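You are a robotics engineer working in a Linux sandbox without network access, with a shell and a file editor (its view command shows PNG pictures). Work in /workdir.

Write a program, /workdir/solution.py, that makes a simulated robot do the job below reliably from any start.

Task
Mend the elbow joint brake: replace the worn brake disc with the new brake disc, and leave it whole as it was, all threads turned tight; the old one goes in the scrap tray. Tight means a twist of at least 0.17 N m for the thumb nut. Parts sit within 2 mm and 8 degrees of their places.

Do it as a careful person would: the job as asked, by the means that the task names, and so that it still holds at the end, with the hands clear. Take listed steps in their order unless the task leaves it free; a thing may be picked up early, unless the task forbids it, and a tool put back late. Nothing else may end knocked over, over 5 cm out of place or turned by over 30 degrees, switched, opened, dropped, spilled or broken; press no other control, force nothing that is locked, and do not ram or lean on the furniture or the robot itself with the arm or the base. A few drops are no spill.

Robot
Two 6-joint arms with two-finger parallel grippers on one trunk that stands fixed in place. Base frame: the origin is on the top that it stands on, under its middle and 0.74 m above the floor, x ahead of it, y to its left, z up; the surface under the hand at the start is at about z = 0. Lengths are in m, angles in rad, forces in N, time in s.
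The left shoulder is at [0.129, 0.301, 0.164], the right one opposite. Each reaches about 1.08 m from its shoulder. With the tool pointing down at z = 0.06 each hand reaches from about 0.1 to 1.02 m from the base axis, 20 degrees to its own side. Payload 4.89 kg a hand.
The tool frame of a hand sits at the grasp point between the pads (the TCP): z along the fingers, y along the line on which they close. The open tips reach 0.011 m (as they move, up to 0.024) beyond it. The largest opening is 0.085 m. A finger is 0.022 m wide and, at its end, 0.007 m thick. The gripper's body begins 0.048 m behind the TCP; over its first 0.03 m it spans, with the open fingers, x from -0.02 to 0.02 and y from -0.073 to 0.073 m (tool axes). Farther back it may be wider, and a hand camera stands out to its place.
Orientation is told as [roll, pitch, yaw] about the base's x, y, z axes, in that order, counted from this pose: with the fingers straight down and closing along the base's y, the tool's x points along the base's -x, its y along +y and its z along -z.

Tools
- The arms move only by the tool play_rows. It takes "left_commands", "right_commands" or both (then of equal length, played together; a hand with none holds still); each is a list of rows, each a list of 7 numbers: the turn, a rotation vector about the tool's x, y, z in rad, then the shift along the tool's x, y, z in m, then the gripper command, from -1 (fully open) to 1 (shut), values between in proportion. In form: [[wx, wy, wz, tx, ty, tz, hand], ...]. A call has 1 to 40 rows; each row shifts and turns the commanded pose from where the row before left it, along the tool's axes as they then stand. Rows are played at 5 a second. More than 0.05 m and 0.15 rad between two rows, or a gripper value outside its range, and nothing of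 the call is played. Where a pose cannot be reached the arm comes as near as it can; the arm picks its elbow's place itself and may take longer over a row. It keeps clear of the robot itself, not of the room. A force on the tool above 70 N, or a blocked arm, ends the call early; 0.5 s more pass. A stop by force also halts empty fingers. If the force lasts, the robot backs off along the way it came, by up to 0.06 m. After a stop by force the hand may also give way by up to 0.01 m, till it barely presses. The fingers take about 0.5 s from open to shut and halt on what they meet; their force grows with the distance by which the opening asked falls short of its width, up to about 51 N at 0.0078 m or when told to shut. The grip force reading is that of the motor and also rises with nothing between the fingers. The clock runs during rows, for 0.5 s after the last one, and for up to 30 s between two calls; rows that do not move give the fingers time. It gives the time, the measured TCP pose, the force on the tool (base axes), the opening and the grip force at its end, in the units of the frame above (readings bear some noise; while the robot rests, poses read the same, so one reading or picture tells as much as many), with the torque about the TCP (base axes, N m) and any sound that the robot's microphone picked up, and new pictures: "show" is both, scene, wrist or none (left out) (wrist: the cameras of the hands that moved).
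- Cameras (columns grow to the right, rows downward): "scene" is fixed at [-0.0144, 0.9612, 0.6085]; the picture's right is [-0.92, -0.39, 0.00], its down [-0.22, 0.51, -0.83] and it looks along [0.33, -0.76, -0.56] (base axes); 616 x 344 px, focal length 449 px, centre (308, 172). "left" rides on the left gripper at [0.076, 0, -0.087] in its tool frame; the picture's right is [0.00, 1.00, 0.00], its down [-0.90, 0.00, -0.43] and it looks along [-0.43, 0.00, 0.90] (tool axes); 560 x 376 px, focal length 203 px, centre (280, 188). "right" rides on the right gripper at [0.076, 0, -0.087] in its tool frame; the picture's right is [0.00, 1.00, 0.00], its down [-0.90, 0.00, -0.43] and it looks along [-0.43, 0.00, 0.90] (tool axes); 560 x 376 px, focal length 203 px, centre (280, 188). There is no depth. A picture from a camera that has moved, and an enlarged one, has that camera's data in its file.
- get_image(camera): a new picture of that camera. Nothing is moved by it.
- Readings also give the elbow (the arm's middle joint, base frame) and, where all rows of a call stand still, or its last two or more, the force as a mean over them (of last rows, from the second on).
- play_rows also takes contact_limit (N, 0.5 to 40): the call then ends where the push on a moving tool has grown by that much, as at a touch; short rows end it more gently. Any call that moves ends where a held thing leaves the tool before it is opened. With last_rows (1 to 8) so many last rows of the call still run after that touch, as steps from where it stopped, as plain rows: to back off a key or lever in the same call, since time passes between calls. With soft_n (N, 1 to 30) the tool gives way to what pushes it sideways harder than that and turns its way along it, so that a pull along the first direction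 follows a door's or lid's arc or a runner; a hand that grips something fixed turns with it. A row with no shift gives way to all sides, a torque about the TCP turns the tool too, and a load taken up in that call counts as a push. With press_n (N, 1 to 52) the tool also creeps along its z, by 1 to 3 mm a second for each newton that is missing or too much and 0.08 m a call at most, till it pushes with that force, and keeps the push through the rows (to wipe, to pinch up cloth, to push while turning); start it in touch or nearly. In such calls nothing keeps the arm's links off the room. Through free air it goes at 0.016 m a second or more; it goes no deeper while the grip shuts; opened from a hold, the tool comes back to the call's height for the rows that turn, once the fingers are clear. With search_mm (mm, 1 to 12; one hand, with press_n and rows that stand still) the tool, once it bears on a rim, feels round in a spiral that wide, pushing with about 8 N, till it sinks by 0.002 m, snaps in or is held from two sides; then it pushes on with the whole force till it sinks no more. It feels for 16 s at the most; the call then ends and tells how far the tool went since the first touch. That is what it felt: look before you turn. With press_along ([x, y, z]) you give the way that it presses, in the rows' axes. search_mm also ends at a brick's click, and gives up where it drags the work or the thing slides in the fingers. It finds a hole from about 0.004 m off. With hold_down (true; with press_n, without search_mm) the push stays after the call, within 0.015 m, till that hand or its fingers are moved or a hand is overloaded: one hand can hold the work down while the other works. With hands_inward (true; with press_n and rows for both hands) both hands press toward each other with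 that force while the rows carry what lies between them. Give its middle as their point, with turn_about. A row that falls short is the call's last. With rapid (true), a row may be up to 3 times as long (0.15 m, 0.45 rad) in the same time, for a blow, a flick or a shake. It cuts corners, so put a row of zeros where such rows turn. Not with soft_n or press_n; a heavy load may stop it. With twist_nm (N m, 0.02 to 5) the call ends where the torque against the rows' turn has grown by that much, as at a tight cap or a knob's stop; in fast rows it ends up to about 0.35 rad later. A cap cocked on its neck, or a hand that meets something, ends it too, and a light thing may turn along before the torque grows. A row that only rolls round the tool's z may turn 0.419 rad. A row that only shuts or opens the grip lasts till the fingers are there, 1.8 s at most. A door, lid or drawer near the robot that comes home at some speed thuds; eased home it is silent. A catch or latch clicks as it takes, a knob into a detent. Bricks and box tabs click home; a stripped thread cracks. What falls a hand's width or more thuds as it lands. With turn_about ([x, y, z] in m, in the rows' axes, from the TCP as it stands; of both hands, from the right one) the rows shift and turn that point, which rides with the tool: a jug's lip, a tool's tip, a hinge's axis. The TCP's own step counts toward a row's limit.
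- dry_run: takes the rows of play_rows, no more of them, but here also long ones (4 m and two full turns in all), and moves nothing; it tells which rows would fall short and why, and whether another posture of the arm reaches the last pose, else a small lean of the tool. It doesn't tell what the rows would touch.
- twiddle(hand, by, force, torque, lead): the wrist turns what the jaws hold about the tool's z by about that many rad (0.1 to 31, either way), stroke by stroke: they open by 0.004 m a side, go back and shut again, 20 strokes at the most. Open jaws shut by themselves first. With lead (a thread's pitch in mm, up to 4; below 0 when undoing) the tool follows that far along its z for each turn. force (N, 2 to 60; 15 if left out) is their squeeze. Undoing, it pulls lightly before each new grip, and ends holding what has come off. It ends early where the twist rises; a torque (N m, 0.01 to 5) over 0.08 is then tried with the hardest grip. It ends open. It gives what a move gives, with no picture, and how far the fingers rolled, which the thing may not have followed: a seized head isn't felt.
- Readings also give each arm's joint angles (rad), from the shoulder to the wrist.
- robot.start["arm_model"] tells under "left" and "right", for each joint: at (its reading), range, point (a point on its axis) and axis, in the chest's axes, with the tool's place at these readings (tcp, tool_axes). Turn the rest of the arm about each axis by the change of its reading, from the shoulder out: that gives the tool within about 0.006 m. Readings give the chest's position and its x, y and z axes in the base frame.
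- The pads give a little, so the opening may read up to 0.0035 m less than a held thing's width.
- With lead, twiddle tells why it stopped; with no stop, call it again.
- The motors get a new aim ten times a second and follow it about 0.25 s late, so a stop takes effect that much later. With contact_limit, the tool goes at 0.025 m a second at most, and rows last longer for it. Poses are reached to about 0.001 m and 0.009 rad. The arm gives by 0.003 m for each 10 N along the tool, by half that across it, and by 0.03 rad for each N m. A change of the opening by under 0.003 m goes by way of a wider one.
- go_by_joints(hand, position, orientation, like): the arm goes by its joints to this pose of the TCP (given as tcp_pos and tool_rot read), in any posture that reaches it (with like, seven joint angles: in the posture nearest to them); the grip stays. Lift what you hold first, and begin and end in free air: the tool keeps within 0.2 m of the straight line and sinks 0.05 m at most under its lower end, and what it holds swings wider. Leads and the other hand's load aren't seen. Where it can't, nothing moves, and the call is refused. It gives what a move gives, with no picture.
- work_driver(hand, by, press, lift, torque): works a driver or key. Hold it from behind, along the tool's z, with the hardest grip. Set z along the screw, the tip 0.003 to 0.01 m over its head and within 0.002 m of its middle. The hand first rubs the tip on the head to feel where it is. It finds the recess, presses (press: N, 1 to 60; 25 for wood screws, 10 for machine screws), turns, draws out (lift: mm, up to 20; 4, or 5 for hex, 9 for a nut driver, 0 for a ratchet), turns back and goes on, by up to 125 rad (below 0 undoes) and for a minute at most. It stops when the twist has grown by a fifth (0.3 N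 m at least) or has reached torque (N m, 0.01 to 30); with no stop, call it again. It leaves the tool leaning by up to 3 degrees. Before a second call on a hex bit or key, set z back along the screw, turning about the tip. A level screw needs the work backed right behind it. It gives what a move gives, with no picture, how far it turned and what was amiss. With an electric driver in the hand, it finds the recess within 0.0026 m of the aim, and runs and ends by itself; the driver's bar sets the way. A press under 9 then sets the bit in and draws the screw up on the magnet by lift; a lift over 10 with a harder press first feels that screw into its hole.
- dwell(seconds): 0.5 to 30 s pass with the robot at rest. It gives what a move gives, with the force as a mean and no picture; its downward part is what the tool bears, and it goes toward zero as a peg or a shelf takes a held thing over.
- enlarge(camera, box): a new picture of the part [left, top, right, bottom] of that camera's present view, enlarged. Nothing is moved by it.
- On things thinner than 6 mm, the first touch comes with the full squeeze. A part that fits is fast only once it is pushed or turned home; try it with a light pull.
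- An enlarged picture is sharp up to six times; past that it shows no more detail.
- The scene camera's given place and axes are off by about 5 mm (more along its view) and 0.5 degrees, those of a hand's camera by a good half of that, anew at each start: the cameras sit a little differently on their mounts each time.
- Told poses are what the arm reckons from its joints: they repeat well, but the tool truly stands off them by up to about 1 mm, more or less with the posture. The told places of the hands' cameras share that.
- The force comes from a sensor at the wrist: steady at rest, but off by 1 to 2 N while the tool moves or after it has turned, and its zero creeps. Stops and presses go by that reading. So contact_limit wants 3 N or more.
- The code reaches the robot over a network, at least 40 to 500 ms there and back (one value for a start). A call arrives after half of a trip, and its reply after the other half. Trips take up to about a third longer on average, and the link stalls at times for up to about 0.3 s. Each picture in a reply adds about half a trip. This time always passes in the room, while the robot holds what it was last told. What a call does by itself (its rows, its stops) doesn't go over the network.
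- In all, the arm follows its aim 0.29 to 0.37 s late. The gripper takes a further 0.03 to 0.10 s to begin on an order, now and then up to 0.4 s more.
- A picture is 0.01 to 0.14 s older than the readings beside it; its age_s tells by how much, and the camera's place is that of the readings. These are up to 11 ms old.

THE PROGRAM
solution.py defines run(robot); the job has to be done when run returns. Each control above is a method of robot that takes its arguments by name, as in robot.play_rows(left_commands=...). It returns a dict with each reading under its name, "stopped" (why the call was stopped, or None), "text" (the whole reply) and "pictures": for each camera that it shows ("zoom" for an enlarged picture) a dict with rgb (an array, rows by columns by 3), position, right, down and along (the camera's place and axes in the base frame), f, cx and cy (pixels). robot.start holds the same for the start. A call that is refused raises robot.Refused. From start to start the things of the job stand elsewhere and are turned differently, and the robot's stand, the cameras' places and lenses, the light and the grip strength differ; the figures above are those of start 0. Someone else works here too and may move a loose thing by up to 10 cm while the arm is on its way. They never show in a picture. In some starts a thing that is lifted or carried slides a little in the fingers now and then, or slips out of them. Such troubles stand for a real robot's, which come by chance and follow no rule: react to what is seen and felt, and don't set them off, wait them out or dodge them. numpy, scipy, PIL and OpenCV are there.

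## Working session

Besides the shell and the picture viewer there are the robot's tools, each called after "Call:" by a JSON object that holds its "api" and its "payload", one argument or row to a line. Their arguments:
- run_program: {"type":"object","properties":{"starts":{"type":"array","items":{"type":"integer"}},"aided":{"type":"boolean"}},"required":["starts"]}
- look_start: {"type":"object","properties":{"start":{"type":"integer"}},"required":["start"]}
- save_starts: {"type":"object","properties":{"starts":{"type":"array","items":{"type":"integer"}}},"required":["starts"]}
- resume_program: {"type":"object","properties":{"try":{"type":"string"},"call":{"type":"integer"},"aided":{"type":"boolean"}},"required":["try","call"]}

Start 0 reads:
time_s: 0.0
left_tcp_pos: [0.4523, 0.4926, 0.3343]
left_tool_rot: [0.0, 0.002, 0.0]
left_force: [0.0, 0.0, 0.0]
left_torque: [0.0, 0.0, 0.0]
left_grip_width: 0.0852
left_grip_force: 0.0
left_joint angles: [-0.525, -0.276, 0.0, 1.838, 1.56, 1.571, -0.525]
left_elbow: [-0.037, 0.3561, 0.5729]
right_tcp_pos: [0.3843, 0.0557, 0.2939]
right_tool_rot: [0.0, 0.0, 0.0]
right_force: [0.0, 0.0, 0.0]
right_torque: [0.0, 0.0, 0.0]
right_grip_width: 0.0852
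right_grip_force: 0.0
right_joint angles: [0.738, 0.168, 0.0, 1.524, 1.691, 1.571, 0.738]
right_elbow: [0.108, -0.3671, 0.5831]
chest position: [-0.0001, -0.0002, 0.164]
chest axes: [[1.0, 0.0, 0.0], [0.0, 1.0, 0.0], [0.0, 0.0, 1.0]]
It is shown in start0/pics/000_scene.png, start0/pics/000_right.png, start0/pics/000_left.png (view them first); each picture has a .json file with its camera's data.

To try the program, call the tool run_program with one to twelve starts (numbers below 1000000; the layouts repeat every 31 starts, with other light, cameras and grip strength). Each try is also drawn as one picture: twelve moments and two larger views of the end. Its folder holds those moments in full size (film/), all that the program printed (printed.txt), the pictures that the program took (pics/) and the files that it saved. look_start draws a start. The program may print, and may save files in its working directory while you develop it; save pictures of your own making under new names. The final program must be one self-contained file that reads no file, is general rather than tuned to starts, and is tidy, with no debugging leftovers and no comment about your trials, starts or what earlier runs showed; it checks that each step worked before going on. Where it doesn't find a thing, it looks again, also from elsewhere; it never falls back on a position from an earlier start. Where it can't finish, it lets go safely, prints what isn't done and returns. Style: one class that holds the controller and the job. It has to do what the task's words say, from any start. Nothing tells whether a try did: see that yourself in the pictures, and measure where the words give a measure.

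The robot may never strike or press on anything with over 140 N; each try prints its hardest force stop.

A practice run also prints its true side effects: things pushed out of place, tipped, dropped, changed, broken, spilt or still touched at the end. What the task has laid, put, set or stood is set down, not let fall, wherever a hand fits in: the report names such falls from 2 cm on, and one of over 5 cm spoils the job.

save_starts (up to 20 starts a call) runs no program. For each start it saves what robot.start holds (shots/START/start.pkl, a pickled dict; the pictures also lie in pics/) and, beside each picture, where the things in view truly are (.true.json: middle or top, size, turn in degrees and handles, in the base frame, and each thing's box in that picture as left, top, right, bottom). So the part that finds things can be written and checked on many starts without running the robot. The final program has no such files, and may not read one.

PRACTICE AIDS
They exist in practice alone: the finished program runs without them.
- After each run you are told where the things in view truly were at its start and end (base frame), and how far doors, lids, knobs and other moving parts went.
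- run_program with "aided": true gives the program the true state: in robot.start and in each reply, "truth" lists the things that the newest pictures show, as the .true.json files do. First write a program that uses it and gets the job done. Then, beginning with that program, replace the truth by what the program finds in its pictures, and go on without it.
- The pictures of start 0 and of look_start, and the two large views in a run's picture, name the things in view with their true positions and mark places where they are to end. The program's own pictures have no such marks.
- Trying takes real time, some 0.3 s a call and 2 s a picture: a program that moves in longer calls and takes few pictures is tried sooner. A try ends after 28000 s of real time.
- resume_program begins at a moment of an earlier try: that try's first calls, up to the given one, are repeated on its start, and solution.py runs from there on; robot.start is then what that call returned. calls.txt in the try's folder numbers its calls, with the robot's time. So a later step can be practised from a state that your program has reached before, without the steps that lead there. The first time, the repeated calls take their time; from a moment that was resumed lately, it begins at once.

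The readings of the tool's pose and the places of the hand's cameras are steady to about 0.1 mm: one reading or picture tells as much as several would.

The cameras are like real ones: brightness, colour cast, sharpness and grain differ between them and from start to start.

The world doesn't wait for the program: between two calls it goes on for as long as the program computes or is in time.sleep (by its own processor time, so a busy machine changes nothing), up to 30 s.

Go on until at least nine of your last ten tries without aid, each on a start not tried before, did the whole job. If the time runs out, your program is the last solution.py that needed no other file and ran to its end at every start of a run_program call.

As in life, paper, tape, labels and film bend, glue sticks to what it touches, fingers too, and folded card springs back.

```bash
cd /workdir; ls -laR . | head -50; cat start0/pics/*.json; nproc; free -g; python3 -V; pip list 2>/dev/null
```

```text
.:
total 16
drwxr-xr-x  4 agent agent 4096 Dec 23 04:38 .
drwxr-xr-x 22 root  root  4096 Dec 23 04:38 ..
drwxr-xr-x  2 agent agent 4096 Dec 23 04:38 pics
drwxr-xr-x  3 agent agent 4096 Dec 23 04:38 start0

./pics:
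total 8
drwxr-xr-x 2 agent agent 4096 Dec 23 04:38 .
drwxr-xr-x 4 agent agent 4096 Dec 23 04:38 ..

./start0:
total 12
drwxr-xr-x 3 agent agent 4096 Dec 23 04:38 .
drwxr-xr-x 4 agent agent 4096 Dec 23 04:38 ..
drwxr-xr-x 2 agent agent 4096 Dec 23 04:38 pics

./start0/pics:
total 944
drwxr-xr-x 2 agent agent   4096 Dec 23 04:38 .
drwxr-xr-x 3 agent agent   4096 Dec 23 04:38 ..
-rw-r--r-- 1 agent agent    196 Jan  1  1970 000_left.json
-rw-r--r-- 1 agent agent 309329 Jan  1  1970 000_left.png
-rw-r--r-- 1 agent agent    195 Jan  1  1970 000_right.json
-rw-r--r-- 1 agent agent 325885 Jan  1  1970 000_right.png
-rw-r--r-- 1 agent agent    199 Jan  1  1970 000_scene.json
-rw-r--r-- 1 agent agent 306770 Jan  1  1970 000_scene.png
{"position": [0.3756, 0.4922, 0.4201], "right": [0.0006, 1.0, 0.0001], "down": [0.9033, -0.0006, 0.4289], "along": [0.4289, -0.0001, -0.9033], "f": 203.2, "cx": 280.0, "cy": 188.0, "age_s": 0.036}{"position": [0.3085, 0.0561, 0.3808], "right": [0.0007, 1.0, 0.0008], "down": [0.9029, -0.0009, 0.4297], "along": [0.4297, 0.0005, -0.9029], "f": 203.2, "cx": 280.0, "cy": 188.0, "age_s": 0.028}{"position": [-0.0144, 0.9612, 0.6085], "right": [-0.9187, -0.3949, 0.0], "down": [-0.2201, 0.512, -0.8303], "along": [0.3279, -0.7628, -0.5573], "f": 449.0, "cx": 308.0, "cy": 172.0, "age_s": 0.038}2
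               total        used        free      shared  buff/cache   available
Mem:               3           0           3           0           0           3
Swap:              0           0           0
Python 3.13.15
```

View /workdir/start0/pics/000_scene.png

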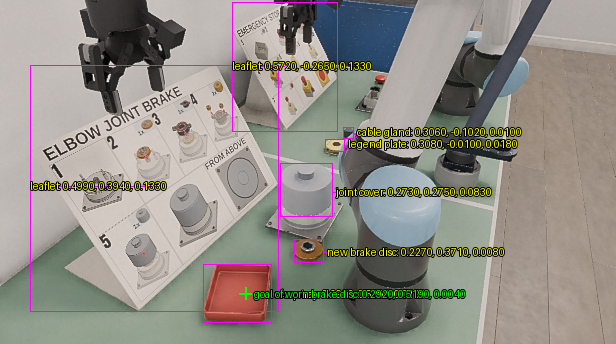

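View /workdir/start0/pics/000_right.png

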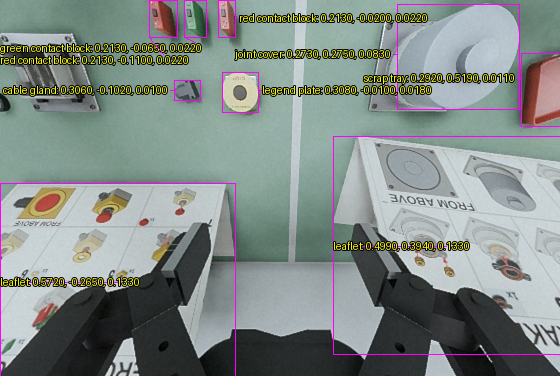

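View /workdir/start0/pics/000_left.png

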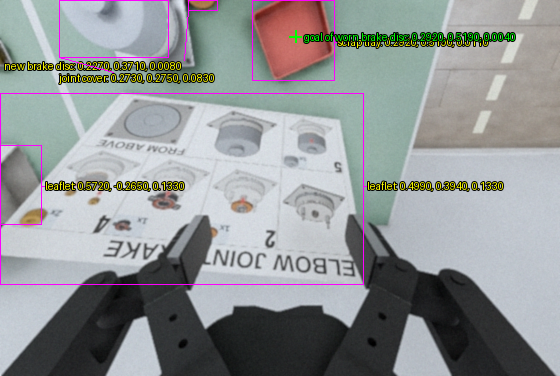

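Call:
{"api": "save_starts", "payload": {
  "starts": [0,1,2,3,4,5,6,7,8,9,10,11,12,13,14,15,16,17,18,19]
}}

```text
shots/0: start.pkl, pics/000_scene.true.json, pics/000_right.true.json, pics/000_left.true.json
shots/1: start.pkl, pics/000_scene.true.json, pics/000_right.true.json, pics/000_left.true.json
shots/2: start.pkl, pics/000_scene.true.json, pics/000_right.true.json, pics/000_left.true.json
shots/3: start.pkl, pics/000_scene.true.json, pics/000_right.true.json, pics/000_left.true.json
shots/4: start.pkl, pics/000_scene.true.json, pics/000_right.true.json, pics/000_left.true.json
shots/5: start.pkl, pics/000_scene.true.json, pics/000_right.true.json, pics/000_left.true.json
shots/6: start.pkl, pics/000_scene.true.json, pics/000_right.true.json, pics/000_left.true.json
shots/7: start.pkl, pics/000_scene.true.json, pics/000_right.true.json, pics/000_left.true.json
shots/8: start.pkl, pics/000_scene.true.json, pics/000_right.true.json, pics/000_left.true.json
shots/9: start.pkl, pics/000_scene.true.json, pics/000_right.true.json, pics/000_left.true.json
shots/10: start.pkl, pics/000_scene.true.json, pics/000_right.true.json, pics/000_left.true.json
shots/11: start.pkl, pics/000_scene.true.json, pics/000_right.true.json, pics/000_left.true.json
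shots/12: start.pkl, pics/000_scene.true.json, pics/000_right.true.json, pics/000_left.true.json
shots/13: start.pkl, pics/000_scene.true.json, pics/000_right.true.json, pics/000_left.true.json
shots/14: start.pkl, pics/000_scene.true.json, pics/000_right.true.json, pics/000_left.true.json
shots/15: start.pkl, pics/000_scene.true.json, pics/000_right.true.json, pics/000_left.true.json
shots/16: start.pkl, pics/000_scene.true.json, pics/000_right.true.json, pics/000_left.true.json
shots/17: start.pkl, pics/000_scene.true.json, pics/000_right.true.json, pics/000_left.true.json
shots/18: start.pkl, pics/000_scene.true.json, pics/000_right.true.json, pics/000_left.true.json
shots/19: start.pkl, pics/000_scene.true.json, pics/000_right.true.json, pics/000_left.true.json
```

```bash
cd /workdir; cat > solution.py <<'EOF'
import pickle
def run(robot):
    print({k:v for k,v in robot.start.items() if k not in ('pictures',)})
    r=robot.enlarge(camera='scene', box=[30,60,290,320])
    print(r['text'])
    r=robot.enlarge(camera='scene', box=[40,130,140,230])
    r=robot.enlarge(camera='scene', box=[100,100,200,200])
    r=robot.enlarge(camera='scene', box=[160,70,260,170])
    r=robot.enlarge(camera='scene', box=[90,200,190,300])
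    r=robot.enlarge(camera='scene', box=[160,150,280,260])
    r=robot.enlarge(camera='scene', box=[260,150,370,270])
    r=robot.enlarge(camera='left', box=[0,90,190,290])
    r=robot.enlarge(camera='left', box=[180,90,370,290])
    print({k:v for k,v in r.items() if k not in ('pictures',)})
    print({k:(v if k!='rgb' else v.shape) for k,v in r['pictures']['zoom'].items()})
EOF
```

```text
(no output)
```

Call:
{"api": "run_program", "payload": {
  "starts": [0],
  "aided": true
}}

```text
start 0: the program ran to its end; ended at 2 s after 9 calls; force stops 0; side effects: none; picture: runs/002_start0/film.png
truly, at the start (base frame, m): new brake disc middle [0.227, 0.371, 0.008], turned 138.0 degrees; joint cover middle [0.273, 0.275, 0.083], turned -90.0 degrees; scrap top [0.292, 0.519, 0.004], turned -69.0 degrees; leaflet middle [0.499, 0.394, 0.133], turned -97.0 degrees; legend plate middle [0.308, -0.01, 0.018], turned -90.0 degrees; red contact block middle [0.213, -0.02, 0.022], turned -90.0 degrees; cable gland middle [0.306, -0.102, 0.01], turned -75.0 degrees; green contact block middle [0.213, -0.065, 0.022], turned -90.0 degrees; red contact block middle [0.213, -0.11, 0.022], turned -90.0 degrees; scrap tray middle [0.292, 0.519, 0.011], turned -69.0 degrees; leaflet middle [0.572, -0.265, 0.133], turned -90.0 degrees
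truly, at the end (base frame, m): new brake disc middle [0.227, 0.371, 0.008], turned 138.0 degrees; joint cover middle [0.273, 0.275, 0.083], turned -90.0 degrees; scrap top [0.292, 0.519, 0.004], turned -69.0 degrees; leaflet middle [0.499, 0.394, 0.133], turned -97.0 degrees; legend plate middle [0.308, -0.01, 0.018], turned -90.0 degrees; red contact block middle [0.213, -0.02, 0.022], turned -90.0 degrees; cable gland middle [0.306, -0.102, 0.01], turned -75.0 degrees; green contact block middle [0.213, -0.065, 0.022], turned -90.0 degrees; red contact block middle [0.213, -0.11, 0.022], turned -90.0 degrees; scrap tray middle [0.292, 0.519, 0.011], turned -69.0 degrees; leaflet middle [0.572, -0.265, 0.133], turned -90.0 degrees
0.42, 0.0], [-0.0328, -0.3179, 0.0], [-0.0328, -0.3179, 0.0], [0.1079, -0.367, 0.4191], [0.3959, -0.1054, 0.3718], [0.3105, -0.0114, 0.3718], [0.3844, 0.0559, 0.2718]], 'axis': [[0.0, 0.0, 1.0], [-0.6725, 0.7401, 0.0], [0.0, 0.0, 0.0], [-0.6725, 0.7401, 0.0], [0.6725, -0.7401, 0.0], [-0.7401, -0.6725, 0.0003], [-0.0005, 0.0001, -1.0]], 'slides': [False, False, False, False, False, False, False], 'tcp': [0.3844, 0.0559, 0.1297], 'tool_axes': [[-1.0, 0.0002, 0.0005], [0.0002, 1.0, 0.0001], [-0.0005, 0.0001, -1.0]]}}}
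1.32 times; it has an f, cx and cy of its own
{'stopped': None, 'text': '1.88 times; it has an f, cx and cy of its own', '1.88 times; it has an f, cx and cy of its own': '', 'truth': [{'name': 'new brake disc', 'centre': [0.227, 0.371, 0.008], 'size': [0.056, 0.056, 0.016], 'yaw': 138.0, 'tilt': 0, 'foot_top_z': [0.0, 0.016]}, {'name': 'joint cover', 'centre': [0.273, 0.275, 0.083], 'size': [0.105, 0.105, 0.078], 'yaw': -90.0, 'tilt': 0, 'foot_top_z': [0.044, 0.122]}, {'name': 'scrap', 'top': [0.292, 0.519, 0.004], 'size': [0.104, 0.094], 'yaw': -69.0}, {'name': 'leaflet', 'centre': [0.499, 0.394, 0.133], 'size': [0.42, 0.193, 0.265], 'yaw': -97.0, 'tilt': 0, 'foot_top_z': [0.0, 0.265]}, {'name': 'legend plate', 'centre': [0.308, -0.01, 0.018], 'size': [0.058, 0.058, 0.003], 'yaw': -90.0, 'tilt': 0, 'foot_top_z': [0.016, 0.019]}, {'name': 'red contact block', 'centre': [0.213, -0.02, 0.022], 'size': [0.012, 0.034, 0.044], 'yaw': -90.0, 'tilt': 0, 'foot_top_z': [0.0, 0.044]}, {'name': 'cable gland', 'centre': [0.306, -0.102, 0.01], 'size': [0.034, 0.026, 0.021], 'yaw': -75.0, 'tilt': 0, 'foot_top_z': [0.0, 0.021]}, {'name': 'green contact block', 'centre': [0.213, -0.065, 0.022], 'size': [0.012, 0.034, 0.044], 'yaw': -90.0, 'tilt': 0, 'foot_top_z': [0.0, 0.044]}, {'name': 'red contact block', 'centre': [0.213, -0.11, 0.022], 'size': [0.012, 0.034, 0.044], 'yaw': -90.0, 'tilt': 0, 'foot_top_z': [0.0, 0.044]}, {'name': 'scrap tray', 'centre': [0.292, 0.519, 0.011], 'size': [0.11, 0.1, 0.022], 'yaw': -69.0, 'tilt': 0, 'foot_top_z': [0.0, 0.022]}, {'name': 'leaflet', 'centre': [0.572, -0.265, 0.133], 'size': [0.42, 0.193, 0.265], 'yaw': -90.0, 'tilt': 0, 'foot_top_z': [0.0, 0.265]}]}
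{'position': array([0.3756, 0.4922, 0.4201]), 'right': array([6.e-04, 1.e+00, 1.e-04]), 'down': array([ 9.033e-01, -6.000e-04,  4.289e-01]), 'along': array([ 4.289e-01, -1.000e-04, -9.033e-01]), 'f': 382.0, 'cx': 289.4, 'cy': 184.2, 'age_s': 0.039, 'rgb': (376, 560, 3)}
```

```bash
cd /workdir; ls -R runs | head -60; cat runs/002_start0/printed.txt | head -c 6000; cat shots/0/pics/000_scene.true.json
```

```text
runs:
002_start0

runs/002_start0:
calls.txt
film
film.png
pics
printed.txt
solution.py

runs/002_start0/film:
00_0s.png
01_0s.png
02_0s.png
03_0s.png
04_0s.png
05_0s.png
06_2s.png
07_2s.png
08_2s.png
09_2s.png
10_2s.png
11_2s.png

runs/002_start0/pics:
000_left.json
000_left.png
000_right.json
000_right.png
000_scene.json
000_scene.png
001_zoom.json
001_zoom.png
002_zoom.json
002_zoom.png
003_zoom.json
003_zoom.png
004_zoom.json
004_zoom.png
005_zoom.json
005_zoom.png
006_zoom.json
006_zoom.png
007_zoom.json
007_zoom.png
008_zoom.json
008_zoom.png
009_zoom.json
009_zoom.png
{'stopped': None, 'text': 'time_s: 0.0\nleft_tcp_pos: [0.4523, 0.4926, 0.3343]\nleft_tool_rot: [0.0, 0.002, 0.0]\nleft_force: [0.0, 0.0, 0.0]\nleft_torque: [0.0, 0.0, 0.0]\nleft_grip_width: 0.0852\nleft_grip_force: 0.0\nleft_joint angles: [-0.525, -0.276, 0.0, 1.838, 1.56, 1.571, -0.525]\nleft_elbow: [-0.037, 0.3561, 0.5729]\nright_tcp_pos: [0.3843, 0.0557, 0.2939]\nright_tool_rot: [0.0, 0.0, 0.0]\nright_force: [0.0, 0.0, 0.0]\nright_torque: [0.0, 0.0, 0.0]\nright_grip_width: 0.0852\nright_grip_force: 0.0\nright_joint angles: [0.738, 0.168, 0.0, 1.524, 1.691, 1.571, 0.738]\nright_elbow: [0.108, -0.3671, 0.5831]\nchest position: [-0.0001, -0.0002, 0.164]\nchest axes: [[1.0, 0.0, 0.0], [0.0, 1.0, 0.0], [0.0, 0.0, 1.0]]', 'time_s': 0.0, 'left_tcp_pos': [0.4523, 0.4926, 0.3343], 'left_tool_rot':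 [0.0, 0.002, 0.0], 'left_force': [0.0, 0.0, 0.0], 'left_torque': [0.0, 0.0, 0.0], 'left_grip_width': 0.0852, 'left_grip_force': 0.0, 'left_joint angles': [-0.525, -0.276, 0.0, 1.838, 1.56, 1.571, -0.525], 'left_elbow': [-0.037, 0.3561, 0.5729], 'right_tcp_pos': [0.3843, 0.0557, 0.2939], 'right_tool_rot': [0.0, 0.0, 0.0], 'right_force': [0.0, 0.0, 0.0], 'right_torque': [0.0, 0.0, 0.0], 'right_grip_width': 0.0852, 'right_grip_force': 0.0, 'right_joint angles': [0.738, 0.168, 0.0, 1.524, 1.691, 1.571, 0.738], 'right_elbow': [0.108, -0.3671, 0.5831], 'chest position': [-0.0001, -0.0002, 0.164], 'chest axes': [[1.0, 0.0, 0.0], [0.0, 1.0, 0.0], [0.0, 0.0, 1.0]], 'truth': [{'name': 'new brake disc', 'centre': [0.227, 0.371, 0.008], 'size': [0.056, 0.056, 0.016], 'yaw': 138.0, 'tilt': 0, 'foot_top_z': [0.0, 0.016]}, {'name': 'joint cover', 'centre': [0.273, 0.275, 0.083], 'size': [0.105, 0.105, 0.078], 'yaw': -90.0, 'tilt': 0, 'foot_top_z': [0.044, 0.122]}, {'name': 'scrap', 'top': [0.292, 0.519, 0.004], 'size': [0.104, 0.094], 'yaw': -69.0}, {'name': 'leaflet', 'centre': [0.499, 0.394, 0.133], 'size': [0.42, 0.193, 0.265], 'yaw': -97.0, 'tilt': 0, 'foot_top_z': [0.0, 0.265]}, {'name': 'legend plate', 'centre': [0.308, -0.01, 0.018], 'size': [0.058, 0.058, 0.003], 'yaw': -90.0, 'tilt': 0, 'foot_top_z': [0.016, 0.019]}, {'name': 'red contact block', 'centre': [0.213, -0.02, 0.022], 'size': [0.012, 0.034, 0.044], 'yaw': -90.0, 'tilt': 0, 'foot_top_z': [0.0, 0.044]}, {'name': 'cable gland', 'centre': [0.306, -0.102, 0.01], 'size': [0.034, 0.026, 0.021], 'yaw': -75.0, 'tilt': 0, 'foot_top_z': [0.0, 0.021]}, {'name': 'green contact block', 'centre': [0.213, -0.065, 0.022], 'size': [0.012, 0.034, 0.044], 'yaw': -90.0, 'tilt': 0, 'foot_top_z': [0.0, 0.044]}, {'name': 'red contact block',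 'centre': [0.213, -0.11, 0.022], 'size': [0.012, 0.034, 0.044], 'yaw': -90.0, 'tilt': 0, 'foot_top_z': [0.0, 0.044]}, {'name': 'scrap tray', 'centre': [0.292, 0.519, 0.011], 'size': [0.11, 0.1, 0.022], 'yaw': -69.0, 'tilt': 0, 'foot_top_z': [0.0, 0.022]}, {'name': 'leaflet', 'centre': [0.572, -0.265, 0.133], 'size': [0.42, 0.193, 0.265], 'yaw': -90.0, 'tilt': 0, 'foot_top_z': [0.0, 0.265]}], 'arm_model': {'left': {'at': [-0.52569, -0.27646, 0.0, 1.83783, 1.55998, 1.5708, -0.52552], 'range': [[-2.96706, 2.96706], [-1.65806, 1.95477], [0.0, 0.0], [0.03491, 2.86234], [-1.15192, 4.76475], [-2.96706, 2.96706], [-3.05433, 3.05433]], 'point': [[0.06, 0.42, 0.0], [0.1292, 0.3006, 0.0], [0.1292, 0.3006, 0.0], [-0.0368, 0.3557, 0.4089], [0.3022, 0.5524, 0.4126], [0.366, 0.4426, 0.4126], [0.4523, 0.4927, 0.3125]], 'axis': [[0.0, 0.0, -1.0], [-0.5018, 0.865, 0.0], [0.0, 0.0, 0.0], [-0.5018, 0.865, 0.0], [0.5018, -0.865, 0.0], [0.865, 0.5018, -0.0014], [0.0012, 0.0007, 1.0]], 'slides': [False, False, False, False, False, False, False], 'tcp': [0.4522, 0.4926, 0.1704], 'tool_axes': [[-1.0, -0.0001, 0.0012], [-0.0001, 1.0, -0.0007], [-0.0012, -0.0007, -1.0]]}, 'right': {'at': [0.73758, 0.1679, 0.0, 1.52367, 1.69122, 1.57027, 0.73775], 'range': [[-2.96706, 2.96706], [-1.65806, 1.95477], [0.0, 0.0], [0.03491, 2.86234], [-1.15192, 4.76475], [-2.96706, 2.96706], [-3.05433, 3.05433]], 'point': [[0.06, -0.42, 0.0], [-0.0328, -0.3179, 0.0], [-0.0328, -0.3179, 0.0], [0.1079, -0.367, 0.4191], [0.3959, -0.1054, 0.3718], [0.3105, -0.0114, 0.3718], [0.3844, 0.0559, 0.2718]], 'axis': [[0.0, 0.0, 1.0], [-0.6725, 0.7401, 0.0], [0.0, 0.0, 0.0], [-0.6725, 0.7401, 0.0], [0.6725, -0.7401, 0.0], [-0.7401, -0.6725, 0.0003], [-0.0005, 0.0001, -1.0]], 'slides': [False, False, False, False, False, False, False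], 'tcp': [0.3844, 0.0559, 0.1297], 'tool_axes': [[-1.0, 0.0002, 0.0005], [0.0002, 1.0, 0.0001], [-0.0005, 0.0001, -1.0]]}}}
1.32 times; it has an f, cx and cy of its own
{'stopped': None, 'text': '1.88 times; it has an f, cx and cy of its own', '1.88 times; it has an f, cx and cy of its own': '', 'truth': [{'name': 'new brake disc', 'centre': [0.227, 0.371, 0.008], 'size': [0.056, 0.056, 0.016], 'yaw': 138.0, 'tilt': 0, 'foot_top_z': [0.0, 0.016]}, {'name': 'joint cover', 'centre': [0.273, 0.275, 0.083], 'size': [0.105, 0.105, 0.078], 'yaw': -90.0, 'tilt': 0, 'foot_top_z': [0.044, 0.122]}, {'name': 'scrap', 'top': [0.292, 0.519, 0.004], 'size': [0.104, 0.094], 'yaw': -69.0}, {'name': 'leaflet', 'centre': [0.499, 0.394, 0.133], 'size': [0.42, 0.193, 0.265], 'yaw': -97.0, 'tilt': 0, 'foot_top_z': [0.0, 0.265]}, {'name': 'legend plate', 'centre': [0.308, -0.01, 0.018], 'size': [0.058, 0.058, 0.003], 'yaw': -90.0, 'tilt': 0, 'foot_top_z': [0.016, 0.019]}, {'name': 'red contact block', 'centre': [0.213, -0.02, 0.022], 'size': [0.012, 0.034, 0.044], 'yaw': -90.0, 'tilt': 0, 'foot_top_z': [0.0, 0.044]}, {'name': 'cable gland', 'centre': [0.306, -0.102, 0.01], 'size': [0.034, 0.026, 0.021], 'yaw': -75.0, 'tilt': 0, 'foot_top_z': [0.0, 0.021]}, {'name': 'green contact block', 'centre': [0.213, -0.065, 0.022], 'size': [0.012, 0.034, 0.044], 'yaw': -90.0, 'tilt': 0, 'foot_top_z': [0.0, 0.044]}, {'name': 'red contact block', 'centre': [0.213, -0.11, 0.022], 'size': [0.012, 0.034, 0.044], 'yaw': -90.0, 'tilt': 0, 'foot_top_z': [0.0, 0.044]}, {'name': 'scrap tray', 'centre': [0{"time_s": 0.0, "things": [{"name": "new brake disc", "centre": [0.227, 0.371, 0.008], "size": [0.056, 0.056, 0.016], "yaw": 138.0, "tilt": 0, "foot_top_z": [0.0, 0.016], "box": [294, 239, 323, 262]}, {"name":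 "joint cover", "centre": [0.273, 0.275, 0.083], "size": [0.105, 0.105, 0.078], "yaw": -90.0, "tilt": 0, "foot_top_z": [0.044, 0.122], "box": [280, 163, 332, 216]}, {"name": "scrap", "top": [0.292, 0.519, 0.004], "size": [0.104, 0.094], "yaw": -69.0}, {"name": "leaflet", "centre": [0.499, 0.394, 0.133], "size": [0.42, 0.193, 0.265], "yaw": -97.0, "tilt": 0, "foot_top_z": [0.0, 0.265], "box": [30, 65, 278, 311]}, {"name": "legend plate", "centre": [0.308, -0.01, 0.018], "size": [0.058, 0.058, 0.003], "yaw": -90.0, "tilt": 0, "foot_top_z": [0.016, 0.019], "box": [325, 139, 344, 151]}, {"name": "red contact block", "centre": [0.213, -0.02, 0.022], "size": [0.012, 0.034, 0.044], "yaw": -90.0, "tilt": 0, "foot_top_z": [0.0, 0.044]}, {"name": "cable gland", "centre": [0.306, -0.102, 0.01], "size": [0.034, 0.026, 0.021], "yaw": -75.0, "tilt": 0, "foot_top_z": [0.0, 0.021], "box": [343, 127, 353, 138]}, {"name": "green contact block", "centre": [0.213, -0.065, 0.022], "size": [0.012, 0.034, 0.044], "yaw": -90.0, "tilt": 0, "foot_top_z": [0.0, 0.044]}, {"name": "red contact block", "centre": [0.213, -0.11, 0.022], "size": [0.012, 0.034, 0.044], "yaw": -90.0, "tilt": 0, "foot_top_z": [0.0, 0.044]}, {"name": "scrap tray", "centre": [0.292, 0.519, 0.011], "size": [0.11, 0.1, 0.022], "yaw": -69.0, "tilt": 0, "foot_top_z": [0.0, 0.022], "box": [203, 264, 271, 322]}, {"name": "leaflet", "centre": [0.572, -0.265, 0.133], "size": [0.42, 0.193, 0.265], "yaw": -90.0, "tilt": 0, "foot_top_z": [0.0, 0.265], "box": [232, 2, 337, 131]}]}
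```

```bash
cd /workdir; mkdir -p tools v; cat > tools/mont.py <<'EOF'
import sys
from PIL import Image, ImageDraw
def mont(files,out,cols=2,scale=1.0):
    ims=[Image.open(f).convert('RGB') for f in files]
    ims=[i.resize((int(i.width*scale),int(i.height*scale)),Image.LANCZOS) for i in ims]
    w=max(i.width for i in ims);h=max(i.height for i in ims)
    rows=(len(ims)+cols-1)//cols
    M=Image.new('RGB',(w*cols,h*rows))
    for k,i in enumerate(ims):
        d=ImageDraw.Draw(i); d.text((2,2),'/'.join(files[k].split('/')[-3::2]),fill=(255,0,0))
        M.paste(i,((k%cols)*w,(k//cols)*h))
    M.save(out)
if __name__=='__main__':
    mont(sys.argv[4:],sys.argv[1],int(sys.argv[2]),float(sys.argv[3]))
EOF
python3 tools/mont.py v/a.png 3 1.3 runs/002_start0/pics/00[2-7]_zoom.png; python3 tools/mont.py v/b.png 3 0.9 shots/{1,2,3,4,5,6,7,8,9,10,11,12}/pics/000_scene.png
```

```text
(no output)
```

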